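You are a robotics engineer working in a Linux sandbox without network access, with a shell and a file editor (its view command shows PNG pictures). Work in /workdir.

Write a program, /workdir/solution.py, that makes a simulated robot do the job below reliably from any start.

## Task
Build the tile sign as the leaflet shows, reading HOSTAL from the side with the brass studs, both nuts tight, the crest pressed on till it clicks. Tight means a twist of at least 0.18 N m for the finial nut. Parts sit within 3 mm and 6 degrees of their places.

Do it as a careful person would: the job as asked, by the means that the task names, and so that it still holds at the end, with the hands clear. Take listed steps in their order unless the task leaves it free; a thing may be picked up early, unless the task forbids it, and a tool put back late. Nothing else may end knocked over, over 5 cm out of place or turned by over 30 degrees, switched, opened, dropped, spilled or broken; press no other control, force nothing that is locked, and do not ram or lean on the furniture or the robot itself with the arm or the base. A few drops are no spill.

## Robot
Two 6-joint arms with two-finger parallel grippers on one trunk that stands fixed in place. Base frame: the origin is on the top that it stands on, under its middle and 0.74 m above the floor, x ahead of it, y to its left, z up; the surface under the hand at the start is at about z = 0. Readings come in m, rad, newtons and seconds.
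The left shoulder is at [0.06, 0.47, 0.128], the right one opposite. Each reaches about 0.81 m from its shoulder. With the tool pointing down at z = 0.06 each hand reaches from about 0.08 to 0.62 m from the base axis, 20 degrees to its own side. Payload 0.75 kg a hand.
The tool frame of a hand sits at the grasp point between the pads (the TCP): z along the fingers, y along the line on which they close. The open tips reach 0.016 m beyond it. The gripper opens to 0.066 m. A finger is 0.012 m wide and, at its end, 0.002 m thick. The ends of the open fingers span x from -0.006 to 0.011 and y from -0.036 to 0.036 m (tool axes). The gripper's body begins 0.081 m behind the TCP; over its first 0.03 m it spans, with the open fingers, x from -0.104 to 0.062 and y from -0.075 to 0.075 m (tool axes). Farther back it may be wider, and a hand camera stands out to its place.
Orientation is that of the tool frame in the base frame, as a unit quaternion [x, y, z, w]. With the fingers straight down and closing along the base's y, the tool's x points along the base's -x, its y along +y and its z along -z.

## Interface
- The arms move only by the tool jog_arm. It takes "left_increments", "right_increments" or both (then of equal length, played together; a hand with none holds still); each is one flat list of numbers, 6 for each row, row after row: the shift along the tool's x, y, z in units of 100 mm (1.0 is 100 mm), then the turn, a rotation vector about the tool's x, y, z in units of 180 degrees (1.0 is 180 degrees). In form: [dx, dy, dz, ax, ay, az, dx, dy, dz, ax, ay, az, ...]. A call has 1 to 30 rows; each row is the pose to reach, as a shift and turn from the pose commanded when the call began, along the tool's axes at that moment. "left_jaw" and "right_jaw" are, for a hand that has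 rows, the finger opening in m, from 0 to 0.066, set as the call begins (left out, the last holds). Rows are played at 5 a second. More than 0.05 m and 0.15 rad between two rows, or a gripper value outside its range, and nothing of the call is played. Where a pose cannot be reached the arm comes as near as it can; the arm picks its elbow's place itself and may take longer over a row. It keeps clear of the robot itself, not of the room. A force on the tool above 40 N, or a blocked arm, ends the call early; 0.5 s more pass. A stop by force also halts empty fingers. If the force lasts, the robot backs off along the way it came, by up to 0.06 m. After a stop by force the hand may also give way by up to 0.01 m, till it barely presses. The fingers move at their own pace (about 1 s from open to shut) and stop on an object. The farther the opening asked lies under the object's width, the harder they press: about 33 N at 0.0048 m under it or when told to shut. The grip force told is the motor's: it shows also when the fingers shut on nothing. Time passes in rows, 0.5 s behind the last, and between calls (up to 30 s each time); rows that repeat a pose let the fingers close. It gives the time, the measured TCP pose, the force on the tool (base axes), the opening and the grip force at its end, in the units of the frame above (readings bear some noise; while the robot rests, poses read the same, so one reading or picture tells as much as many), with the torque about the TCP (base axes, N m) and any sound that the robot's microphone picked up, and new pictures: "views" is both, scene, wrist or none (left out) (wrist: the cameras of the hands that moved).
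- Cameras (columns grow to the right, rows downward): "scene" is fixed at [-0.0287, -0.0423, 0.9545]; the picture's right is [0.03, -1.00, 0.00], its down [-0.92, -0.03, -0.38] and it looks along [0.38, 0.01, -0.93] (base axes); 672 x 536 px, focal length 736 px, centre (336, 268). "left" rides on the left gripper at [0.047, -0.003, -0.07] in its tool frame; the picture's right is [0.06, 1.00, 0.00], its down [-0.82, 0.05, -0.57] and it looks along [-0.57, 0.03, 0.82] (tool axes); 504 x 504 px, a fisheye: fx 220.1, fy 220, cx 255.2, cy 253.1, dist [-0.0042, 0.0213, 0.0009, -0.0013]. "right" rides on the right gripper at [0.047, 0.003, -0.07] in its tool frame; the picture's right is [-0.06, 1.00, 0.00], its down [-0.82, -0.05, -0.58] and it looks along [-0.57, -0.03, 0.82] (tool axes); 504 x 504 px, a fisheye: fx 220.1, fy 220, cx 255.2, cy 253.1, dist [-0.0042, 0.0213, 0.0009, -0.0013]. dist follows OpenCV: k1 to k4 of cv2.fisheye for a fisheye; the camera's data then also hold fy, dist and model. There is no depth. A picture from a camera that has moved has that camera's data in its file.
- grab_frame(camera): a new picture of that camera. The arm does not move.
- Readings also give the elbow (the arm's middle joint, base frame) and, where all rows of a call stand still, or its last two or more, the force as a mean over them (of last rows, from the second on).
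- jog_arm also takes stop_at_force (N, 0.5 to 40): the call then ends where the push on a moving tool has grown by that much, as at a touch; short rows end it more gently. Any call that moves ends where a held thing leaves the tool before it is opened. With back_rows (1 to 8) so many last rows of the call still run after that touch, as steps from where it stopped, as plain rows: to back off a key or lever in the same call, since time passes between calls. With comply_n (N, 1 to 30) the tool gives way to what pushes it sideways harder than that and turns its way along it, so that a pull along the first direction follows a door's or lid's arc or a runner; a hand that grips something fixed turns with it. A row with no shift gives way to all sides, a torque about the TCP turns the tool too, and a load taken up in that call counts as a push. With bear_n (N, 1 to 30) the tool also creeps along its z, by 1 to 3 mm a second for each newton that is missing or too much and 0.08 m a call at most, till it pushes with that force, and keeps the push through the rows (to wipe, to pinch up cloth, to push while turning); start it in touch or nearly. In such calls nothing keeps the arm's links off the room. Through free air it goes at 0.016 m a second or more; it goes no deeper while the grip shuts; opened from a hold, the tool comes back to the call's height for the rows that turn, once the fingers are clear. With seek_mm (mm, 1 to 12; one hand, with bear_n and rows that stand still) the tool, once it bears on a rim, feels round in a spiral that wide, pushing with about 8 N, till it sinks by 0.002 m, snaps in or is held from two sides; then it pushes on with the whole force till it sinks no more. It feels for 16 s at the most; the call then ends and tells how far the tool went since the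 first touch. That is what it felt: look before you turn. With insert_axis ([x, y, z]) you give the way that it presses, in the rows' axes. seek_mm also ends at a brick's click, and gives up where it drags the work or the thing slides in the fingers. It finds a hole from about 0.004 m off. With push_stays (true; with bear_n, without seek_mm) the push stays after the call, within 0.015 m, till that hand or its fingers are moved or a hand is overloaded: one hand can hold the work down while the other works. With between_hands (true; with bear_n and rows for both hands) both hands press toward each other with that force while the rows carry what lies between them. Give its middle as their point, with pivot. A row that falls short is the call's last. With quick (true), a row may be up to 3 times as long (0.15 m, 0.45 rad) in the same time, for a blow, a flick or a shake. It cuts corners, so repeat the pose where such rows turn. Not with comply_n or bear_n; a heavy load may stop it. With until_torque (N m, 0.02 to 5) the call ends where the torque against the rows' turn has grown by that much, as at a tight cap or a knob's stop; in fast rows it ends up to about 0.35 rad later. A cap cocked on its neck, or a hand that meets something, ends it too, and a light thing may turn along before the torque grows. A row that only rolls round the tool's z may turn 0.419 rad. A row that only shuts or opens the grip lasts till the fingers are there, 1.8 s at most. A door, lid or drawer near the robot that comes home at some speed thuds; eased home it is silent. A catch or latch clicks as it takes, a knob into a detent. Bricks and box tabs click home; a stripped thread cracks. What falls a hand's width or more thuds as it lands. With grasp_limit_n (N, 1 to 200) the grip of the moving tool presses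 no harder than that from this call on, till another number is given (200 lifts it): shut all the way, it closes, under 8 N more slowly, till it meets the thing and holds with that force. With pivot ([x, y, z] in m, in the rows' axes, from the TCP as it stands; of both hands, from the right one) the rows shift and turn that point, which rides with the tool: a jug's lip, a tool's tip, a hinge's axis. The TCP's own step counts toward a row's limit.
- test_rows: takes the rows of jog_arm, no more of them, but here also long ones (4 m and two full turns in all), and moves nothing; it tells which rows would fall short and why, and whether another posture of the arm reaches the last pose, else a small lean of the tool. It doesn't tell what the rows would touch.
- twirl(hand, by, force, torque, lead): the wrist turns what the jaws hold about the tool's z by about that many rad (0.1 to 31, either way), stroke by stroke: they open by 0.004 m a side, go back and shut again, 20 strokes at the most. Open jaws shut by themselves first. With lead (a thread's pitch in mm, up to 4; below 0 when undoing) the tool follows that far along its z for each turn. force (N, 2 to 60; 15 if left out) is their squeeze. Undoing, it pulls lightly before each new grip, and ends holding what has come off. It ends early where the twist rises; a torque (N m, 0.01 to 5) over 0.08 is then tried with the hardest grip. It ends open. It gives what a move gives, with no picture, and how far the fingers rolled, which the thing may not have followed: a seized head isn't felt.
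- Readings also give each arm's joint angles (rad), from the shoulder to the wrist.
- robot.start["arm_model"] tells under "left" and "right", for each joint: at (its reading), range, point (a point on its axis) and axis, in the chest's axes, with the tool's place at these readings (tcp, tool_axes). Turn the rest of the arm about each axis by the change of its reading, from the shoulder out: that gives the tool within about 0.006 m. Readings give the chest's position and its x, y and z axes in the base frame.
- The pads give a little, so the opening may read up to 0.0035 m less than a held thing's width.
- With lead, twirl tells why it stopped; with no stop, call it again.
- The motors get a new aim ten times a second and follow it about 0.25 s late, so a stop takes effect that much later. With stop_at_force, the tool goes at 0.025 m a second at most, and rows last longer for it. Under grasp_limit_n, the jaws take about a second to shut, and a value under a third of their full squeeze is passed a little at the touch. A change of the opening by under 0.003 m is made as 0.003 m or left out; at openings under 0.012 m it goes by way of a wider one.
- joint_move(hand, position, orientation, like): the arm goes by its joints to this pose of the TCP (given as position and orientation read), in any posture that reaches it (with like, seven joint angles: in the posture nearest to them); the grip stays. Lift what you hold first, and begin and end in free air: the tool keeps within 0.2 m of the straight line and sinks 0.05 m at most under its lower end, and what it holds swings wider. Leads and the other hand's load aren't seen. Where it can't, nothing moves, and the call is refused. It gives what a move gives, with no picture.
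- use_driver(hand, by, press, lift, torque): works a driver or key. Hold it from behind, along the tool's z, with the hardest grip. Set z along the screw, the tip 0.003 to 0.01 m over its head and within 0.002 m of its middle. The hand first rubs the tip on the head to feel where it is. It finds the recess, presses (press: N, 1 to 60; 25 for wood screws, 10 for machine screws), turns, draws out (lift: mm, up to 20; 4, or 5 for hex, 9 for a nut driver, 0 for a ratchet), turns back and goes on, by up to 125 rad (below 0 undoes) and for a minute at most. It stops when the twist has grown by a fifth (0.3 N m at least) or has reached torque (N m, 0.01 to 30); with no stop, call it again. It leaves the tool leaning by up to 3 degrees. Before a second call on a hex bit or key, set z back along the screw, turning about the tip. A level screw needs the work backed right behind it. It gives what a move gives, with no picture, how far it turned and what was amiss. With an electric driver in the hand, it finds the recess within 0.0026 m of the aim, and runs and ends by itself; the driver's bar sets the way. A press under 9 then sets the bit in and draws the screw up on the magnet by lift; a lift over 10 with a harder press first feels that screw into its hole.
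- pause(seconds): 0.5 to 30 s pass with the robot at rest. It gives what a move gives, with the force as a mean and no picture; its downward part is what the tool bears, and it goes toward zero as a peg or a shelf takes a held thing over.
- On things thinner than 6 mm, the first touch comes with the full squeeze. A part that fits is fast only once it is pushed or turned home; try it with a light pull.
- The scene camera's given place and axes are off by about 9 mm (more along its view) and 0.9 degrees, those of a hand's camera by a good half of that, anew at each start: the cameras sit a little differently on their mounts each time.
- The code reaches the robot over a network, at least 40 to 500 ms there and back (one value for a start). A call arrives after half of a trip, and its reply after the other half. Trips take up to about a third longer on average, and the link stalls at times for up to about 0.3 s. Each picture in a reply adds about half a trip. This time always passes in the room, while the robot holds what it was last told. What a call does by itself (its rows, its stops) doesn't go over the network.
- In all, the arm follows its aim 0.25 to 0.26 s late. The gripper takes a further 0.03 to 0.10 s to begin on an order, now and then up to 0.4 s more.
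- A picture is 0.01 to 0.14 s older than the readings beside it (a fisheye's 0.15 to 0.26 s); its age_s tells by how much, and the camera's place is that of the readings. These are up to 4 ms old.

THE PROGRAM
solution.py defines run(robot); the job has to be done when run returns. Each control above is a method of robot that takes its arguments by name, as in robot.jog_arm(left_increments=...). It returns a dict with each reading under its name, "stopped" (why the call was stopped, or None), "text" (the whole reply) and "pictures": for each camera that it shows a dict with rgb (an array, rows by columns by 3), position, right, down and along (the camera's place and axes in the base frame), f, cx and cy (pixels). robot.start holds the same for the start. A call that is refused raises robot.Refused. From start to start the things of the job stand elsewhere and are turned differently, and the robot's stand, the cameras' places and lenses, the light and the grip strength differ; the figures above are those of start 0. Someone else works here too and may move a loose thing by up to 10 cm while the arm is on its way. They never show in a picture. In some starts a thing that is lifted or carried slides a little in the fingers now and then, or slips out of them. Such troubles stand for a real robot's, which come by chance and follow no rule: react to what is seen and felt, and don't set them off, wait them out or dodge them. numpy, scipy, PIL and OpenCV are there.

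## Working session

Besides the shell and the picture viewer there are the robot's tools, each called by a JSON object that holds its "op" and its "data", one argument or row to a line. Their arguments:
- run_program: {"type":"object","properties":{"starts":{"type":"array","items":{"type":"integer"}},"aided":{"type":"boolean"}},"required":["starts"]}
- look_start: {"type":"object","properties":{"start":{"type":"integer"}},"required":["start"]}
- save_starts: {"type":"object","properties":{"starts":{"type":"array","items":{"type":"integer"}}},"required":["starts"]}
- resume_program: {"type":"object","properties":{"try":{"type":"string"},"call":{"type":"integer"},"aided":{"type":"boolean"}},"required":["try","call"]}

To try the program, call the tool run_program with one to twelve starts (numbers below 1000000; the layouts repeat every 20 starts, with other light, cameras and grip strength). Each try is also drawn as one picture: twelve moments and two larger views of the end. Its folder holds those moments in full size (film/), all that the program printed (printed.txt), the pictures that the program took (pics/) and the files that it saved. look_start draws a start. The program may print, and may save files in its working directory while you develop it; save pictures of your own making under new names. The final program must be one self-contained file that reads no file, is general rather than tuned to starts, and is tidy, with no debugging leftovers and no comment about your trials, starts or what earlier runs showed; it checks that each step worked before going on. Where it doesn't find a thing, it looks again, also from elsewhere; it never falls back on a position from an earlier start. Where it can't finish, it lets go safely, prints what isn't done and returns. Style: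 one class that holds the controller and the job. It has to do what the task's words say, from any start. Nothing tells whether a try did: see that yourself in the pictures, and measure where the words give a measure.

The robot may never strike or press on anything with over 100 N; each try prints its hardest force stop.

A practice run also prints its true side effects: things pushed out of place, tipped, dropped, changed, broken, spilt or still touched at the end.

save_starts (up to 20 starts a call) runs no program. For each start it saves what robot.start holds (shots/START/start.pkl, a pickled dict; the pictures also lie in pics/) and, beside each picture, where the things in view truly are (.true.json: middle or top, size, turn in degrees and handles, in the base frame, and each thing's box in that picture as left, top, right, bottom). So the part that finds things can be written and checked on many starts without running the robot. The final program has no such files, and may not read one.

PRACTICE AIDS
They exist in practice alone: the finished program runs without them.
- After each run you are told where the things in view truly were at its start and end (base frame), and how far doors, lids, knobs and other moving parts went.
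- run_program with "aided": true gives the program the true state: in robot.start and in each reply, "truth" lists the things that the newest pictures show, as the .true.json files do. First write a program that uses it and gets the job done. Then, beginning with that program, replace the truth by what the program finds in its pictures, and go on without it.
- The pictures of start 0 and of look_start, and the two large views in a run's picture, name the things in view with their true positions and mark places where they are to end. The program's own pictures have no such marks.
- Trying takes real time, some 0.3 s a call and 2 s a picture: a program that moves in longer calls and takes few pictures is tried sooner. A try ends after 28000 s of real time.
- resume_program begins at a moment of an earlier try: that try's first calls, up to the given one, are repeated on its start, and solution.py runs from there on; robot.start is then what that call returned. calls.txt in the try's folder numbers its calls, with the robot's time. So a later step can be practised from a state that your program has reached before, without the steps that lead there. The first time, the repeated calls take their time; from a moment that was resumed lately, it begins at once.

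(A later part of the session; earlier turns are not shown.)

```bash
cd /workdir; ls; ls src runs; wc -l src/*.py devlib.py t10.py
```

```text
ba.py
ba0.pkl
ba2.py
cams0.pkl
cams14.pkl
devlib.py
eng.py
geo.py
paints.pkl
pics
runs
shapes.py
shots
solution.py
src
start0
t1.py
t10.py
t11.py
t12.py
t2.py
t3.py
t4.py
t5.py
t6.py
t7.py
t8.py
t9.py
v
zoom.py
runs:
002_start1
003_start0
004_start14
005_start3
006_start3
007_start3
008_start3
009_start11
009_start13
009_start15
009_start19
009_start4
009_start6

src:
a_geo.py
b_shapes.py
d_see.py
  132 src/a_geo.py
  257 src/b_shapes.py
  403 src/d_see.py
   23 devlib.py
   32 t10.py
  847 total
```

```bash
cd /workdir; cat src/a_geo.py src/b_shapes.py
```

```text
"""Builds the HOSTAL tile sign with two arms, guided by the hand cameras.

Every part is modelled as a few convex solids. Parts are found by their colours, and a Kalman
filter then fits their edges in each picture, learning the arms' joint errors as it goes. A
search over grasps picks the way to each part's place: directly, by way of the board, or from
hand to hand. Shapes are written in millimetres; everything else is in metres and radians.
"""
import functools
import heapq
import itertools
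from types import SimpleNamespace as Record

import cv2
import numpy as np
from scipy.spatial import ConvexHull
from scipy.spatial.transform import Rotation

X, Y, Z = np.eye(3)
MM, DEG = 0.001, np.pi / 180


# ---------------------------------------------------------------------------------- geometry

def unit(vectors):
    return vectors / np.maximum(np.linalg.norm(vectors, axis=-1, keepdims=True), 1e-12)


def pose(position=(0, 0, 0), rotation=np.eye(3)):
    """One 4 x 4 pose, or a stack of them."""
    position = np.asarray(position, float)
    result = np.zeros(np.broadcast_shapes(position.shape[:-1], rotation.shape[:-2]) + (4, 4))
    result[..., :3, :3], result[..., :3, 3], result[..., 3, 3] = rotation, position, 1
    return result


def turn(axis, angle=1.0):
    vectors = np.asarray(angle)[..., None] * axis
    matrices = Rotation.from_rotvec(vectors.reshape(-1, 3)).as_matrix()
    return pose(rotation=matrices.reshape(vectors.shape[:-1] + (3, 3)))


def inverse(frame):
    back = np.swapaxes(frame[..., :3, :3], -1, -2)
    return pose(-(back @ frame[..., :3, 3:])[..., 0], back)


def apply(frame, points):
    return points @ np.swapaxes(frame[..., :3, :3], -1, -2) + (
        frame[:3, 3] if frame.ndim == 2 else frame[..., None, :3, 3])


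def nudge(frame, step):
    """Shifts a frame by step[:3] and turns it about its own origin by step[3:]."""
    return pose(frame[..., :3, 3] + step[..., :3], (turn(step[..., 3:]) @ frame)[..., :3, :3])


def difference(frame, start):
    """The step that nudges start onto frame."""
    rotation = frame[..., :3, :3] @ np.swapaxes(start[..., :3, :3], -1, -2)
    return np.concatenate([frame[..., :3, 3] - start[..., :3, 3],
                           Rotation.from_matrix(rotation).as_rotvec()], -1)


def tool_pose(position, along, across):
    """The tool frame with the fingers along one direction, closing nearly along another."""
    along = unit(np.asarray(along, float))
    side = unit(np.cross(across, along))
    return pose(position, np.column_stack([side, np.cross(along, side), along]))


def project(lens, points):
    """Fisheye pixels of points given in the camera's frame."""
    radius = np.maximum(np.hypot(points[..., 0], points[..., 1]), 1e-9)
    angle = np.arctan2(radius, points[..., 2])
    scale = angle * distortion(lens, angle) / radius
    return points[..., :2] * scale[..., None] * lens.focus + lens.centre


def sight_lines(lens, pixels):
    """Unit directions, in the camera's frame, of fisheye pixels."""
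    flat = (pixels - lens.centre) / lens.focus
    angle = radius = np.maximum(np.linalg.norm(flat, axis=-1, keepdims=True), 1e-9)
    for _ in range(5):
        angle = radius / distortion(lens, angle)
    return np.concatenate([flat * np.sin(angle) / radius, np.cos(angle)], -1)


def distortion(lens, angle):
    square = np.minimum(angle * angle, 2.2)
    k1, k2, k3, k4 = lens.terms
    return 1 + square * (k1 + square * (k2 + square * (k3 + square * k4)))


# -------------------------------------------------------------------------------------- arms

CHAIN = ((Z, (0, 0, 0)), (Y, (0.06, 0, 0.3)), (Y, (0, 0, 0.3)),
         (Z, (0, 0, 0)), (Y, (0, 0, 0)), (Z, (0, 0, 0.1998)))
LOWEST = np.array([-2.4, -1.6, 0.46, -2.75, 0.3, -2.92])
HIGHEST = np.array([2.4, 1.17, 2.85, 2.75, 2.1, 2.92])
FRICTION = np.array([4, 11, 2, 2.5, 2, 4]) / 1000   # how far each joint trails its command


def links(shoulder, joints):
    """The frames from the shoulder to the tool; frame i lies on the axis of joint i."""
    frames = [pose(shoulder)]
    for (axis, reach), angle in zip(CHAIN, np.moveaxis(joints, -1, 0)):
        frames.append(frames[-1] @ turn(axis, angle) @ pose(reach))
    return frames


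def joints_for(shoulder, tool):
    """Elbow-up joint angles for tool poses; out of reach gives a straight arm."""
    (ahead, _, up), fore, hand = CHAIN[1][1], CHAIN[2][1][2], CHAIN[5][1][2]
    upper, crook = np.hypot(ahead, up), np.arctan2(ahead, up)
    x, y, z = np.moveaxis(tool[..., :3, 3] - hand * tool[..., :3, 2] - shoulder, -1, 0)
    span, lean, heading = np.sqrt(x * x + y * y + z * z), np.arctan2(np.hypot(x, y), z), np.arctan2(y, x)
    first = lean - np.arccos(np.clip((upper**2 + span**2 - fore**2) / (2 * upper * span), -1, 1))
    second = lean + np.arccos(np.clip((fore**2 + span**2 - upper**2) / (2 * fore * span), -1, 1))
    rest = inverse(turn(Z, heading) @ turn(Y, second)) @ tool
    return np.stack([heading, first - crook, second - first + crook,
                     np.arctan2(rest[..., 1, 2], rest[..., 0, 2]),
                     np.arccos(np.clip(rest[..., 2, 2], -1, 1)),
                     np.arctan2(rest[..., 2, 1], -rest[..., 2, 0])], -1)


def strain(joints):
    """How awkward a posture is; infinite beyond the joints' working range."""
    room = np.minimum(joints - LOWEST, HIGHEST - joints)
    cost = (np.maximum(1 - room / 0.35, 0) ** 2).sum(-1) + 0.03 * (joints[..., 3::2] ** 2).sum(-1)
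    return np.where(room.min(-1) > 0, cost, np.inf)


# ------------------------------------------------------------------------------------ shapes

PAINTS = dict(
    unknown=(0, 0, 0), room=(150, 180, 180), table=(182, 135, 86), board=(200, 192, 160),
    wood=(192, 158, 104), paper=(250, 248, 230), iron=(70, 66, 58), sheen=(105, 102, 93),
    hole=(35, 33, 28), steel=(205, 205, 195), brass=(180, 143, 42), cobalt=(75, 95, 170),
    glaze=(232, 228, 210), clay=(165, 120, 82), cream=(235, 222, 190), H=(75, 88, 160),
    O=(245, 212, 70), S=(85, 160, 75), T=(235, 138, 62), A=(205, 72, 55), L=(155, 105, 165))
MATT = ('table', 'board', 'wood', 'clay')
PAINT = {name: index for index, name in enumerate(PAINTS)}
COLOURS = np.array(list(PAINTS.values()), np.float32)

WORD = 'HOSTAL'
BOARD_TOP = 12 * MM
HOLDERS = ((5, 340), (55, -255), (5, -340), (-45, 255), (55, 255), (-45, -255))
PITCH, RAIL_TOP, POST_TOP, END_TOP, STUD_TOP, STUD_OUT = 56, 15, 73, 91.5, 109, 177
BAR_THICK, TENON_TOP, STEM_END = 6, 19, 41.5


def solid(corners, paint, faces=(), outlined=True):
    """A convex solid with samples of its edges and its skin; faces are (normal, other paint)."""
    corners = np.array(corners, float) * MM
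    hull = ConvexHull(corners)
    planes, face = np.unique(hull.equations.round(7), axis=0, return_inverse=True)
    face = face.ravel()
    paints = np.full(len(planes), PAINT[paint])
    for normal, other in faces:
        paints[planes[:, :3] @ normal > 0.99] = PAINT[other]
    edges = []
    for one, corner in np.ndindex(hull.neighbors.shape):
        sides = face[[one, hull.neighbors[one, corner]]]
        if sides[0] < sides[1]:
            start, end = corners[np.delete(hull.simplices[one], corner)]
            count = min(int(np.linalg.norm(end - start) / 0.0025) + 1, 110)
            edges += [(start + (end - start) * (k + 0.5) / count, unit(end - start), *planes[sides, :3])
                      for k in range(count)]
    triangles = corners[hull.simplices]
    areas = np.linalg.norm(np.cross(*(triangles[:, 1:] - triangles[:, :1]).swapaxes(0, 1)), axis=1) / 2
    count = int(np.clip(hull.area / 3e-5, 60, 700))
    chosen = np.searchsorted(np.cumsum(areas) / areas.sum(), (np.arange(count) + 0.5) / count)
    mix = np.random.default_rng(0).dirichlet(np.ones(3), count)
    skin = np.column_stack([np.einsum('nk,nkc->nc', mix, triangles[chosen]), planes[face[chosen], :3],
                            np.full(count, hull.area / count), paints[face[chosen]]])
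    centre = (corners.min(0) + corners.max(0)) / 2
    return Record(corners=corners, planes=planes, paints=paints, edges=np.array(edges), skin=skin,
                  centre=centre, radius=np.linalg.norm(corners - centre, axis=1).max(),
                  outlined=outlined and paint != 'unknown')


def box(x, y, z, paint, **options):
    return solid(list(itertools.product(x, y, z)), paint, **options)


def iron(x, y, z, **options):
    return box(x, y, z, 'iron', faces=[(Z, 'sheen')], **options)


def lathe(profile, paint, at=(0, 0, 0), axis=2, sides=24, **options):
    """A round solid from (radius, height) pairs."""
    angles = np.arange(sides) * 2 * np.pi / sides
    grow = 2 / (1 + np.cos(np.pi / sides))
    corners = [(grow * radius * np.cos(angle), grow * radius * np.sin(angle), height)
               for radius, height in profile for angle in angles]
    return solid(np.roll(corners, axis + 1, axis=1) + at, paint, **options)


def ball(radius, paint, at, sides=12):
    angles = np.linspace(0, np.pi, sides // 2 + 1)
    return lathe(list(zip(radius * np.sin(angles), radius * np.cos(angles))), paint, at, sides=sides)


def shape(*solids):
    """Solids joined into one rigid shape."""
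    sizes = [len(each.planes) for each in solids]
    body = Record(solids=solids, planes=np.vstack([each.planes for each in solids]),
                  starts=np.cumsum([0] + sizes[:-1]),
                  centres=np.array([each.centre for each in solids]),
                  radii=np.array([each.radius for each in solids]),
                  corners=np.vstack([each.corners for each in solids]),
                  edges=np.vstack([each.edges[:None if each.outlined else 0] for each in solids]))
    skin = np.vstack([each.skin for each in solids])
    body.skin = skin[distance(body, skin[:, :3] + 2e-5 * skin[:, 3:6]) > 0]
    body.points = np.vstack([body.corners, body.skin[:, :3]] + [each.edges[::2, 0] for each in solids])
    return body


def distance(body, points):
    """How far points lie outside a shape, a little less than true near its corners."""
    heights = points @ body.planes[:, :3].T + body.planes[:, 3]
    return np.maximum.reduceat(heights, body.starts, axis=1).min(1)


def board_shape():
    holders = [box((x - 8.7, x + 8.7), (y - 29.6, y + 29.6), (12, 25.3), 'wood') for x, y in HOLDERS]
    rests = [box((-128, -82), (y - 5, y + 5), (12, 22), 'wood') for y in (-110, 110)]
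    body = shape(box((-165, 165), (-420, 420), (0, 12), 'clay', faces=[(Z, 'board')]), *holders, *rests)
    body.points = body.points[body.points[:, 2] > BOARD_TOP + MM]
    return body


def leaflet_shape():
    corners = [(x, y, z) for x, z in ((-96, 0), (0, 265), (96, 0)) for y in (-210, 210)]
    return shape(solid(corners, 'paper'))


def stand_shape():
    """The brass studs are on the -x side, and the word runs toward -y."""
    solids = [iron((-34.8, 34.8), (-191.8, 191.8), (0, 6.8)), iron((-7.4, 7.4), (-183.8, 183.8), (6.8, RAIL_TOP))]
    flanges = ((-7.4, -5.3), (5.3, 7.4))
    for y in PITCH * np.arange(-2, 3):
        solids += [iron(x, (y - 6, y + 6), (RAIL_TOP, POST_TOP)) for x in flanges]
        solids.append(iron((-5.3, 5.3), (y - 2.4, y + 2.4), (RAIL_TOP, 66), outlined=False))
    for end in (-1, 1):
        solids += [iron(x, (end * 162, end * 175), (RAIL_TOP, END_TOP)) for x in flanges]
        solids += [iron((-7.4, 7.4), (end * 175, end * 183.8), (RAIL_TOP, END_TOP)),
                   iron((-5.3, 5.3), (end * 165.6, end * 175), (RAIL_TOP, 84), outlined=False),
                   lathe(((2.8, END_TOP), (2.8, STUD_TOP)), 'steel', (0, end * STUD_OUT, 0), sides=12)]
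    return shape(*solids, *[ball(3, 'brass', (-25, y, 6.8), sides=8) for y in (-140, 0, 140)])


def bar_shape():
    holes = [lathe(((3.8, 5), (3.8, BAR_THICK + 0.05)), 'hole', (0, y, 0), sides=16)
             for y in (-STUD_OUT, STUD_OUT)]
    return shape(iron((-10, 10), (-190, 190), (0, BAR_THICK)),
                 iron((-2.5, 2.5), (-5, 5), (BAR_THICK, TENON_TOP)), *holes)


def tile_shape(letter):
    """The letter is on the -x face, inside a border of the tile's own colour."""
    return shape(box((-4, 4), (-24.9, 24.9), (0, 75), 'glaze', faces=[(X, 'clay')]),
                 box((-4.03, -3), (-24.3, 24.3), (0.7, 74.3), letter),
                 box((-4.06, -3), (-18, 18), (7, 68), 'cream'))


def nut_shape():
    return shape(lathe(((13, 0), (13, 13)), 'brass'),
                 lathe(((6, 13), (6, 17)), 'brass', sides=12, outlined=False),
                 ball(7.2, 'brass', (0, 0, 23), sides=16))


def crest_shape():
    """The flower is on the -x face; the origin is the middle of the disc."""
    rings = ((25.3, 'glaze'), (24.3, 'cobalt'), (21.8, 'glaze'), (19, 'cobalt'), (9.3, 'T'))
    return shape(lathe(((26.2, -5.5), (26.2, 5.5)), 'cobalt', axis=0, sides=40),
                 lathe(((11.2, -STEM_END), (11.2, -23.5)), 'cobalt'),
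                 *[lathe(((radius, -5.53 - 0.03 * layer), (radius, -5)), paint, axis=0, sides=40, outlined=radius > 20)
                   for layer, (radius, paint) in enumerate(rings)])


def robot_shape(shoulders):
    """The arms' feet and the camera pole between them."""
    solids = [lathe(((60, 0), (60, 900)), 'unknown', sides=8)]
    for x, y, z in np.array(shoulders) / MM:
        solids += [lathe(((120, 0), (120, 14)), 'unknown', (x, y, 0), sides=8),
                   lathe(((75, 0), (75, z - 40)), 'unknown', (x, y, 0), sides=8)]
    return shape(*solids)


@functools.lru_cache(maxsize=None)
def hand_shape(opening_mm):
    solids = [box((-40, 42), (-78, 78), (-112, -78), 'unknown'),
              box((40, 66), (-12, 12), (-110, -65), 'unknown'),
              box((-106, -40), (-25, 25), (-152, -98), 'unknown'),
              box((-40, 42), (-40, 40), (-235, -112), 'unknown')]
    tip, knuckle, root = (-2.5, 8.5, 2, 16), (-21, 20, 24, -34), (-32, 32, 26, -55)
    for side in (-1, 1):
        for sections in ((tip, knuckle), (knuckle, root, (-32, 32, 26, -80))):
            solids.append(solid([(x, side * (opening_mm / 2 + y), z) for back, front, thick, z in sections
                                 for x in (back, front) for y in (0, thick)], 'unknown'))
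    return shape(*solids)


LIMB = shape(box((-35, 35), (-35, 35), (-330, 0), 'unknown'))

# The fingers' outline in the hand's own camera: ends (x, y from the inner face, z) and span used.
FINGER_OUTLINE = (((17.6, 24.1, -34.1), (7.8, 2, 15.2), np.linspace(0.25, 0.96, 30)),
                  ((8.1, 0, 15.95), (-2.1, 0, 15.95), np.linspace(0.15, 0.85, 10)),
                  ((-2.1, 0, 15.95), (-28.1, 7.25, -55.1), np.linspace(0.04, 0.85, 40)))


# ---------------------------------------------------------------------------------- pictures

def cast(scene, eye, directions):
    """Depth, paint and shaded colour of what each ray meets among (shape, pose) pairs."""
    depth = eye[2] / np.maximum(-directions[:, 2], 1e-3)
    ground = eye[:2] + depth[:, None] * directions[:, :2]
    on_table = (np.abs(ground - (0.3, 0)) < (0.42, 0.6)).all(1)
    paint = np.where(on_table, PAINT['table'], PAINT['room'])
    upward = np.ones(len(directions))
    for body, frame in scene:
        origin, local = apply(inverse(frame), eye), directions @ frame[:3, :3]
        toward = body.centres - origin
        near = (toward @ local.T) ** 2 > ((toward ** 2).sum(1) - body.radii ** 2)[:, None]
        for each, passing in zip(body.solids, near):
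            rays = np.flatnonzero(passing)
            if len(rays):
                slope = local[rays] @ each.planes[:, :3].T + 1e-12
                crossing = -(each.planes[:, :3] @ origin + each.planes[:, 3]) / slope
                entering = np.where(slope < 0, crossing, -np.inf)
                entry, face = entering.max(1), entering.argmax(1)
                hit = (entry > 0) & (entry < np.where(slope > 0, crossing, np.inf).min(1)) & (entry < depth[rays])
                rays, face = rays[hit], face[hit]
                depth[rays], paint[rays] = entry[hit], each.paints[face]
                upward[rays] = each.planes[face, :3] @ frame[2, :3]
    return depth, paint, shaded(paint, upward)


def shaded(paint, upward):
    return COLOURS[paint] * (0.78 + 0.22 * np.clip(upward, -0.5, 1))[..., None]


def sample(image, pixels):
    """Reads an image between its pixels; outside it reads zero."""
    grid = pixels.reshape(len(pixels), -1, 2).astype(np.float32)
    return cv2.remap(image, grid, None, cv2.INTER_LINEAR).reshape(pixels.shape[:-1] + image.shape[2:])


def tint(colour):
    """Colour coordinates in which hue counts for more than brightness."""
    red, green, blue = np.moveaxis(np.asarray(colour, np.float32), -1, 0)
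    total = red + green + blue + 20
    return np.stack([(red - green) / total, (green - blue) / total, 0.08 * np.log(total)], -1)


def misfits(image):
    """For each paint, how far each pixel's colour lies from it, glare on glossy paints allowed for."""
    tints, layers = tint(image), []
    for name, colour in zip(PAINTS, COLOURS):
        shades = [0.9 * colour + glare * (190 - 0.9 * colour) for glare in ((0, 0.15) if name in MATT else (0, 0.25, 0.5))]
        layers.append(np.min([cv2.transform((tints - tint(shade)) ** 2, np.ones((1, 3))) for shade in shades], axis=0))
    return np.sqrt(layers).astype(np.float16)


def search_edges(image, free, edges, reach):
    """Looks across each expected edge for its step in colour: the offsets, and which were found.

    The part of a step that a shadow could also make counts for less.
    """
    span = np.ceil(reach.max()) + 1.5
    offsets = np.arange(-span, span + 0.1, 0.5)
    lines = edges.pixels[:, None] + offsets[:, None] * edges.normals[:, None]
    along = edges.normals[:, None, ::-1] * (1, -1)
    colours = sum(sample(image, lines + side * along) for side in (-1, 0, 1)) / 3
    filters = unit(edges.steps - 0.75 * (edges.steps * edges.hues).sum(1, keepdims=True) * edges.hues)
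    strength = (edges.steps * filters).sum(1)
    level = np.einsum('nsc,nc->ns', colours, filters / strength[:, None])
    rise = (level[:, 4:] - level[:, :-4] + 0.5 * (level[:, 3:-1] - level[:, 1:-3])) / 1.3
    before, here, after, offsets = rise[:, :-2], rise[:, 1:-1], rise[:, 2:], offsets[3:-3]
    peaks = (here >= before) & (here > after) & (np.abs(offsets) <= reach[:, None])
    peaks &= sample(free, lines[:, 3:-3]) > 0.99
    merit = np.where(peaks, np.minimum(here, 1) * np.exp(-0.5 * (offsets / reach[:, None]) ** 2), -1)
    best = np.arange(len(merit)), merit.argmax(1)
    bend = np.minimum(before[best] - 2 * here[best] + after[best], -1e-6)
    found = (merit[best] > 0) & (here[best] > 0.2) & (here[best] * strength > 6)
    return np.where(found, offsets[best[1]] + 0.25 * (before[best] - after[best]) / bend, 0), found
```

```bash
cd /workdir; cat src/d_see.py
```

```text
class SignBuilder:
    """The controller and the job.

    A step that goes wrong raises RuntimeError; the part is then looked for and tried anew.
    """

    def __init__(self, robot):
        self.robot = robot
        self.random = np.random.default_rng(0)
        self.doubt = np.zeros((0, 0))   # covariance of all that the filter estimates
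        self.arms = [self.new_arm(name) for name in ('left', 'right')]
        self.robot_body = robot_shape([arm.shoulder for arm in self.arms])
        self.spare_slots = self.new_slots([0] * 7)
        self.views = []
        self.things = []
        upright, on_edge = [pose()], [turn(X, angle * DEG) for angle in (0, 90, -90)]
        self.board = self.new_thing('board', board_shape(), 'board', upright)
        self.leaflet = self.new_thing('leaflet', leaflet_shape(), 'paper', upright)
        self.stand = self.new_thing('stand', stand_shape(), 'sheen', upright)
        self.bar = self.new_thing('bar', bar_shape(), 'sheen', upright)
        self.tiles = [self.new_thing(letter, tile_shape(letter), letter,
                                     [turn(Y, 90 * DEG), turn(Y, -90 * DEG)] + on_edge) for letter in WORD]
        self.crest = self.new_thing('crest', crest_shape(), 'cobalt', [turn(Y, 97 * DEG), turn(Y, -97 * DEG)])
        self.nuts = [self.new_thing(name, nut_shape(), 'brass', [pose(), turn(Y, 116 * DEG)])
                     for name in ('first nut', 'second nut')]
        self.take_readings(robot.start)

    # ------------------------------------------------------------------------ what is believed

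    def new_slots(self, spread):
        """Makes room in the filter for quantities with this uncertainty."""
        known = len(self.doubt)
        self.doubt = np.pad(self.doubt, (0, len(spread)))
        self.doubt[known:, known:] = np.diag(np.square(spread))
        return np.arange(known, len(self.doubt))

    def new_arm(self, name):
        start = self.robot.start
        model, picture = start['arm_model'][name], start['pictures'][name]
        mirror = model['axis'][0][2]
        arm = Record(name=name, parent=None, side=-mirror, signs=np.array([mirror, 1, 1, mirror, 1, mirror]),
                     shoulder=np.add(start['chest position'], model['point'][1]),
                     slots=self.new_slots([0.03] * 6), offset=np.zeros(6), joints=None, opening=0,
                     aim=None, droop=np.zeros(6), heading=np.zeros(6), synced=False, holding=None)
        tool = links(arm.shoulder, arm.signs * np.delete(start[name + '_joint angles'], 2))[-1]
        axes = Rotation.from_matrix(np.column_stack([picture[key] for key in ('right', 'down', 'along')]))
        lens = Record(focus=np.array([picture['f'], picture['fy']]), terms=picture['dist'],
                      centre=np.array([picture['cx'], picture['cy']]) - 0.5)
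        arm.camera = Record(parent=arm, pose=inverse(tool) @ pose(picture['position'], axes.as_matrix()),
                            slots=self.new_slots([4 * MM] * 3 + [0.5 * DEG] * 3 + [0.3]),
                            lens=lens, gain=np.ones(3), bloom=0.4)
        return arm

    def new_thing(self, name, body, paint, rests):
        thing = Record(name=name, shape=body, paint=paint, rests=rests, parent=None, pose=None,
                       slots=self.new_slots([0] * 6), samples=0, support=0.0)
        self.things.append(thing)
        return thing

    def known(self):
        return [thing for thing in self.things if thing.pose is not None]

    def frame(self, item):
        """The believed pose, in the base frame, of a tool, a camera or a thing."""
        if item is None:
            return pose()
        if hasattr(item, 'shoulder'):
            return links(item.shoulder, item.joints + item.offset)[-1]
        return self.frame(item.parent) @ item.pose

    def sensitivity(self, item):
        """The twist, about the base's origin, that each filter slot gives an item."""
        if item is None:
            return np.zeros((6, len(self.doubt)))
        twists = self.sensitivity(item.parent)
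        if hasattr(item, 'shoulder'):
            for slot, (axis, _), frame in zip(item.slots, CHAIN, links(item.shoulder, item.joints + item.offset)):
                spin = frame[:3, :3] @ axis
                twists[:, slot] = np.r_[np.cross(frame[:3, 3], spin), spin]
        else:
            axes = self.frame(item.parent)[:3, :3]
            twists[:3, item.slots[:6]] = np.hstack([axes, np.cross(self.frame(item)[:3, 3], axes.T).T])
            twists[3:, item.slots[3:6]] = axes
        return twists

    def put(self, thing, parent, frame, shift_mm, turn_deg):
        """Believes from now on that the thing rides on the parent, at about this base-frame pose."""
        thing.parent, thing.pose = parent, inverse(self.frame(parent)) @ frame
        self.doubt[thing.slots] = self.doubt[:, thing.slots] = 0
        self.unsettle(thing, shift_mm, turn_deg)

    def unsettle(self, thing, shift_mm, turn_deg):
        """Allows for a small move of the thing, along and about its parent's axes."""
        spread = np.r_[np.ones(3) * shift_mm * MM, np.ones(3) * turn_deg * DEG]
        self.doubt[thing.slots, thing.slots] += spread ** 2

    def take_readings(self, reply):
        for arm in self.arms:
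            joints = arm.signs * np.delete(reply[arm.name + '_joint angles'], 2)
            if arm.joints is not None:
                travel = np.abs(joints - arm.joints).sum()
                self.doubt[arm.slots, arm.slots] += 0.003 ** 2 * travel + min(travel, 0.0007) ** 2
            arm.joints, arm.opening = joints, reply[arm.name + '_opening']
        return reply

    def other(self, arm):
        return self.arms[arm is self.arms[0]]

    def floor(self, points):
        """The height of the board or the table under points."""
        if self.board.pose is None:
            return np.zeros(points.shape[:-1])
        local = apply(inverse(self.board.pose), points)
        return BOARD_TOP * (np.abs(local[..., :2]) < self.board.shape.corners[:, :2].max(0)).all(-1)

    def arm_parts(self, arm):
        """The hand, forearm and upper arm as (shape, pose) pairs."""
        frames = links(arm.shoulder, arm.joints + arm.offset)
        return [(hand_shape(round(arm.opening / MM)), frames[-1]), (LIMB, frames[3]), (LIMB, frames[2])]

    def scene(self, view, without=None):
        """All that a view may show, as (shape, pose) pairs."""
        return [(thing.shape, self.frame(thing)) for thing in self.known() if thing is not without] + view.robot

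    # --------------------------------------------------------------------------------- seeing

    def look(self, arm):
        """Takes a picture with a hand's camera and corrects all beliefs by it."""
        picture, camera = self.robot.grab_frame(camera=arm.name)['pictures'][arm.name], arm.camera
        view = Record(arm=arm, camera=camera, image=picture['rgb'].astype(np.float32), misfit=None)
        if arm.holding is None and arm.opening > 0.05:
            view.free = np.ones(view.image.shape[:2], np.float32)
            self.refine(view, lambda: self.finger_edges(arm))
        view.robot = [(self.robot_body, pose())] + self.arm_parts(arm)[:1] + self.arm_parts(self.other(arm))
        _, paint, colour = self.render(view)
        view.free = self.open_area(view, paint)
        board = (paint == PAINT['board']) & (view.free[1::3, 1::3] > 0)
        if board.sum() > 300:
            camera.gain = np.median(colour[board] / (view.image[1::3, 1::3][board] + 1), axis=0)
        view.image *= camera.gain.astype(np.float32)
        anchor = None
        if self.board.pose is not None:
            for thing in self.known():
                self.unsettle(thing, 0.05, 0.02)
            self.judge(self.refine(view, lambda: self.thing_edges(view, self.known())))
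            anchor = self.board
        view.camera = Record(parent=anchor, pose=inverse(self.frame(anchor)) @ self.frame(camera),
                             slots=self.spare_slots, lens=camera.lens, bloom=camera.bloom)
        self.views = self.views[-11:] + [view]
        return view

    def render(self, view, without=None):
        """What every third pixel should show: depth, paint and colour."""
        rows, columns = np.indices(view.image.shape[:2])[:, 1::3, 1::3]
        lines = sight_lines(view.camera.lens, np.column_stack([columns.ravel(), rows.ravel()]))
        eye = self.frame(view.camera)
        layers = cast(self.scene(view, without), eye[:3, 3], lines @ eye[:3, :3].T)
        return [layer.reshape(rows.shape + layer.shape[1:]) for layer in layers]

    @staticmethod
    def open_area(view, paint):
        """The pixels within the lens's circle that do not show the robot."""
        height, width = view.image.shape[:2]
        free = cv2.erode((paint != PAINT['unknown']).astype(np.float32), np.ones((3, 3)))
        rows, columns = np.indices((height, width))
        return cv2.resize(free, (width, height), interpolation=cv2.INTER_NEAREST) * (
            np.hypot(rows - height / 2, columns - width / 2) < 0.484 * width)

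    def in_picture(self, camera, points, tangents):
        """Pixels of edge points, and the edges' normals there."""
        to_camera = inverse(self.frame(camera))
        pixels = project(camera.lens, apply(to_camera, points))
        along = unit(project(camera.lens, apply(to_camera, points + 1e-4 * tangents)) - pixels)
        return pixels, along[:, ::-1] * (-1, 1)

    def finger_edges(self, arm):
        """The open fingers' outline, which tells how the camera sits on the hand."""
        points, tangents = [], []
        for side, (start, end, shares) in itertools.product((-1, 1), FINGER_OUTLINE):
            start, end = (np.array([start, end]) * MM + Y * arm.opening / 2) * (1, side, 1)
            points.append(start + shares[:, None] * (end - start))
            tangents.append(np.tile(side * unit(end - start), (len(shares), 1)))
        tool = self.frame(arm)
        points = apply(tool, np.vstack(points))
        pixels, normals = self.in_picture(arm.camera, points, np.vstack(tangents) @ tool[:3, :3].T)
        return Record(owners=[arm], owner=np.zeros(len(points), int), points=points, pixels=pixels,
                      normals=normals, steps=np.tile((70.0, 60, 50), (len(points), 1)), hues=np.zeros(3), glow=0)

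    def thing_edges(self, view, things):
        """Samples of the things' edges that should show, each with its expected step in colour."""
        camera, scene = self.frame(view.camera), self.scene(view)
        eye = camera[:3, 3]
        edges = np.vstack([thing.shape.edges @ frame[:3, :3].T + np.outer((1, 0, 0, 0), frame[:3, 3])
                           for thing, frame in zip(things, map(self.frame, things))])
        owner = np.repeat(np.arange(len(things)), [len(thing.shape.edges) for thing in things])
        facing = np.einsum('nkc,nc->nk', edges[:, 2:], eye - edges[:, 0]) > 0
        sharp = (edges[:, 2] * edges[:, 3]).sum(1) < 0.6
        kept = np.flatnonzero((facing[:, 0] != facing[:, 1]) | (facing[:, 0] & sharp))
        pixels, normals = self.in_picture(view.camera, edges[kept, 0], edges[kept, 1])
        shown = sample(view.free, pixels) > 0.99
        lines = edges[kept[shown], 0] - eye
        shown[shown] = cast(scene, eye, unit(lines))[0] > np.linalg.norm(lines, axis=1) - 0.4 * MM
        kept, pixels, normals = kept[shown], pixels[shown], normals[shown]
        cells = np.column_stack([pixels // 2.5, np.arctan2(*normals.T) % np.pi // 0.8, owner[kept]])
        apart = np.unique(cells, axis=0, return_index=True)[1]
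        kept, pixels, normals = kept[apart], pixels[apart], normals[apart]
        beside = pixels + np.array([-1.6, -0.35, 0.35, 1.6])[:, None, None] * normals
        _, paint, colour = cast(scene, eye, sight_lines(view.camera.lens, beside.reshape(-1, 2)) @ camera[:3, :3].T)
        colour = colour.reshape(4, -1, 3)
        outer, step, other = np.linalg.norm(np.diff(colour, axis=0), axis=2)
        clean = (step > 22) & (outer + other < 0.5 * step) & (paint.reshape(4, -1) != PAINT['unknown']).all(0)
        behind, ahead = colour[1:3, clean]
        return Record(owners=things, owner=owner[kept[clean]], points=edges[kept[clean], 0], pixels=pixels[clean],
                      normals=normals[clean], steps=ahead - behind, hues=unit(ahead + behind),
                      glow=(behind - ahead).sum(1) / (behind + ahead).sum(1))

    def edge_slopes(self, camera, edges):
        """How each filter slot moves each edge sample along its normal, in pixels."""
        frame = self.frame(camera)
        local = apply(inverse(frame), edges.points)
        moved = project(camera.lens, local + 1e-6 * frame[:3, None, :3])
        pull = ((moved - edges.pixels) * edges.normals).sum(-1).T / 1e-6
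        wrench = np.hstack([pull, np.cross(edges.points, pull)])
        slopes = -wrench @ self.sensitivity(camera)
        for index, owner in enumerate(edges.owners):
            slopes[edges.owner == index] += wrench[edges.owner == index] @ self.sensitivity(owner)
        slopes[:, camera.slots[6]] = edges.glow
        return slopes

    def refine(self, view, expected_edges):
        """An iterated, robust Kalman update by the edges of one picture, searched ever more narrowly."""
        camera, total = view.camera, np.zeros(len(self.doubt))
        posterior = self.doubt
        for narrowing in 0.6 ** np.arange(9):
            edges = expected_edges()
            edges.fitting = np.zeros(len(edges.owner), bool)
            if len(edges.owner) < 8:
                break
            slopes = self.edge_slopes(camera, edges)
            spread = np.sqrt(np.maximum(((slopes @ self.doubt) * slopes).sum(1), 0))
            reach = np.maximum(np.minimum(3 * spread, 70) * narrowing, 2.5)
            offsets, found = search_edges(view.image, view.free, edges, reach)
            offsets = offsets - camera.bloom * edges.glow + slopes @ total
            trust = found * np.minimum(1, 50 / np.bincount(edges.owner)[edges.owner]) / (0.16 * reach) ** 2
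            estimate = total
            for width in (0.7, 0.5, 0.35, 0.25, 0.25):
                weights = trust / (1 + ((offsets - slopes @ estimate) / (width * reach)) ** 2) ** 2
                weighted = slopes.T * weights
                posterior = np.linalg.solve(np.eye(len(total)) + self.doubt @ weighted @ slopes, self.doubt)
                estimate = posterior @ weighted @ offsets
            edges.fitting = found & (np.abs(offsets - slopes @ estimate) < 0.9)
            step, total = estimate - total, estimate
            self.correct(step, camera)
            if reach.max() < 4 and np.abs(slopes @ step).max() < 0.7:
                break
        self.doubt = (posterior + posterior.T) / 2
        return edges

    def correct(self, step, camera):
        for arm in self.arms:
            arm.offset = arm.offset + step[arm.slots]
        cameras = {id(each): each for each in (camera, self.arms[0].camera, self.arms[1].camera)}.values()
        for each in cameras:
            each.bloom += step[each.slots[6]]
        for item in [*self.known(), *cameras]:
            item.pose = nudge(item.pose, step[item.slots[:6]])

    @staticmethod
    def judge(edges):
        """Notes for each thing how many edge samples should show, and what share of them does."""
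        for index, thing in enumerate(edges.owners):
            fitting = edges.fitting[edges.owner == index]
            thing.samples, thing.support = len(fitting), fitting.sum() / max(len(fitting), 1)

    # -------------------------------------------------------------------------------- finding

    def evidence(self, view, thing):
        """Per paint and pixel: how much better that paint explains it than the other things do."""
        if view.misfit is None:
            view.misfit = misfits(view.image)
        depth, paint, _ = self.render(view, without=thing)
        enlarge = functools.partial(cv2.resize, dsize=view.free.shape[::-1], interpolation=cv2.INTER_NEAREST)
        explained = np.ones(view.free.shape, np.float32)
        for index in np.unique(paint):
            around = enlarge(cv2.dilate((paint == index).astype(np.uint8), np.ones((3, 3)))) > 0
            explained[around] = np.minimum(explained[around], view.misfit[index][around])
        usable = view.free * enlarge((paint != PAINT['room']).astype(np.uint8))
        gains = np.zeros(view.misfit.shape, np.float32)
        for index in np.unique(thing.shape.skin[:, 7]).astype(int):
            misfit = view.misfit[index].astype(np.float32)
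            gains[index] = usable * np.clip(2 * (explained - misfit) / (explained + misfit + 0.02), -0.5, 1)
        return Record(gains=gains, usable=usable, depth=enlarge(depth), view=view,
                      camera=self.frame(view.camera), lens=view.camera.lens)

    @staticmethod
    def merit(skin, frames, clues):
        """For each pose: the evidence summed over the skin in view, and the amount of that skin."""
        points, paints = apply(frames, skin[:, :3]), skin[:, 7].astype(int)
        normals = skin[:, 3:6] @ np.swapaxes(frames[:, :3, :3], 1, 2)
        total = seen = 0
        for clue in clues:
            lines = points - clue.camera[:3, 3]
            depth = np.sqrt(np.einsum('nkc,nkc->nk', lines, lines))
            pixels = project(clue.lens, lines @ clue.camera[:3, :3]).round().astype(int)
            column, row = np.moveaxis(pixels.clip(0, len(clue.usable) - 1), -1, 0)
            weight = np.maximum(-np.einsum('nkc,nkc->nk', lines, normals) / depth, 0) / np.maximum(depth, 0.15)
            weight *= clue.usable[row, column] * (clue.depth[row, column] > depth - 0.01)
            total, seen = total + (weight * clue.gains[paints, row, column]).sum(1), seen + weight.sum(1)
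        return total, seen

    def resting(self, thing, frames):
        """The poses lowered or raised onto the board or the table, the bar's onto its rests."""
        frames = frames.copy()
        ground = self.floor(frames[:, :3, 3]) * (thing is not self.board)
        if thing is self.bar:
            ground += 10 * MM * (np.abs(apply(inverse(self.board.pose), frames[:, :3, 3])[:, 0] + 0.105) < 0.025)
        frames[:, 2, 3] = ground - (frames[:, 2, :3] @ thing.shape.corners.T).min(1)
        return frames

    def search(self, thing, rest, clues):
        """The pose, among those that rest in a given way, that the pictures' colours favour."""
        skin = thing.shape.skin
        skin = skin[(skin[:, 7] != PAINT['cream']) & (skin[:, 3:6] @ rest[2, :3] > -0.5)]
        skin = self.random.choice(skin, 250, p=skin[:, 6] / skin[:, 6].sum())
        paint = PAINT[thing.paint] if (skin[:, 7] == PAINT[thing.paint]).any() else PAINT['clay']
        sightings = [np.r_[-Z, 0.3 * X + Z, 1e-6]]
        for clue in clues:
            rows, columns = np.nonzero(cv2.blur(clue.gains[paint], (3, 3)) > 0.2)
            lines = sight_lines(clue.lens, np.column_stack([columns, rows])) @ clue.camera[:3, :3].T
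            sightings.append(np.column_stack([lines, np.tile(clue.camera[:3, 3], (len(lines), 1)),
                                              clue.gains[paint, rows, columns] ** 3 * (lines[:, 2] < -0.2)]))
        sightings = np.vstack(sightings)
        chances = np.maximum(sightings[:, 6], 0)
        lines, eyes = np.split(self.random.choice(sightings[:, :6], 800, p=chances / chances.sum()), 2, axis=1)
        swing = 0.3 if thing is self.board or thing is self.leaflet else np.pi
        frames = self.resting(thing, pose(0.3 * X) @ turn(Z, self.random.uniform(-swing, swing, len(lines))) @ rest)
        spots = apply(frames, self.random.choice(skin[skin[:, 7] == paint, None, :3], len(lines)))[:, 0]
        frames[:, :3, 3] += eyes + lines * (spots[:, 2:] - eyes[:, 2:]) / lines[:, 2:] - spots
        frames = self.resting(thing, frames)
        size = np.linalg.norm(np.ptp(apply(rest, thing.shape.corners), axis=0)[:2]) / 3
        for spread in np.geomspace(0.005 + size / 5, MM, 9):
            best = frames[np.argsort(-self.merit(skin, frames, clues)[0])[:12]]
            steps = self.random.normal(size=(120, 6)) * spread * (1, 1, 0, 0, 0, 1 / size)
            frames = np.vstack([best, self.resting(thing, nudge(np.tile(best, (10, 1, 1)), steps))])
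        return frames[np.argmax(self.merit(skin, frames, clues)[0])]

    def colour_match(self, thing, frame, clues):
        """How well the pictures show the thing's telling colours at a pose, from -0.5 to 1."""
        skin = thing.shape.skin
        skin = skin[np.isin(skin[:, 7], (PAINT[thing.paint], PAINT['clay']))]
        total, seen = self.merit(skin, frame[None], clues)
        return total[0] / (seen[0] + 0.1 * len(skin))

    def try_pose(self, thing, frame, views):
        """Fits the thing's edges in kept views, from a pose on; gives the samples that fit, and all."""
        size = np.linalg.norm(np.ptp(thing.shape.corners, axis=0)) / 3
        self.put(thing, self.board, frame, (4, 4, 1), np.array([0.3, 0.3, 1]) * 4 * MM / size / DEG)
        fitting = []
        for view in views * 2:
            kept = view.camera.pose
            self.doubt[self.spare_slots] = self.doubt[:, self.spare_slots] = 0
            self.doubt[self.spare_slots[:6], self.spare_slots[:6]] = np.repeat((0.7 * MM, 0.1 * DEG), 3) ** 2
            self.unsettle(thing, (1, 1, 0.2), 0.3 * MM / size / DEG)
            fitting.append(self.refine(view, lambda: self.thing_edges(view, [thing])).fitting)
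            view.camera.pose = kept
        fitting = np.concatenate(fitting[len(views):])
        return fitting.sum(), len(fitting)

    def find(self, thing, views):
        """Searches pictures for a thing that stands or lies somewhere; tells whether it was found.

        Colours propose poses, and the one whose edges fit best is taken.
        """
        thing.pose = None
        clues = [self.evidence(view, thing) for view in views]
        middle = pose(thing.shape.skin[:, :3].mean(0))
        holders = [self.board.pose @ pose((x * MM, y * MM, BOARD_TOP)) @ turn(Z, yaw)
                   for x, y in HOLDERS for yaw in (0, np.pi) if thing.name in WORD]
        proposals = [frame for frame in holders if self.colour_match(thing, frame, clues) > 0.3]
        for rest in [] if proposals else thing.rests:
            frame = self.search(thing, rest, clues)
            centre = pose((frame @ middle)[:3, 3])
            twins = 8 if thing.paint == 'brass' and rest[2, 2] < 0 else 2
            proposals += list(centre @ turn(Z, np.arange(twins) * 2 * np.pi / twins) @ inverse(centre) @ frame)
        results = []
        for frame in proposals:
            if self.colour_match(thing, frame, clues) > 0.1:
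                shown = [self.merit(thing.shape.skin, frame[None], [clue])[1][0] for clue in clues]
                fitting, samples = self.try_pose(thing, frame, [views[k] for k in np.argsort(shown)[::-1][:4]])
                match = self.colour_match(thing, self.frame(thing), clues)
                if match > 0.2 and fitting > 0.35 * samples + 5:
                    results.append(((fitting - 0.3 * samples) * match ** 0.5, self.frame(thing)))
                self.note(thing.name, frame[:3, 3], frame[2, :3], fitting, samples, round(match, 2))
        thing.pose = None
        if results:
            size = np.linalg.norm(np.ptp(thing.shape.corners, axis=0)) / 3
            frame = max(results, key=lambda result: result[0])[1]
            self.put(thing, self.board, frame, (2, 2, 1), np.array([0.5, 0.5, 1]) * 2 * MM / size / DEG)
        return bool(results)

    def note(self, *words):
        pass
```

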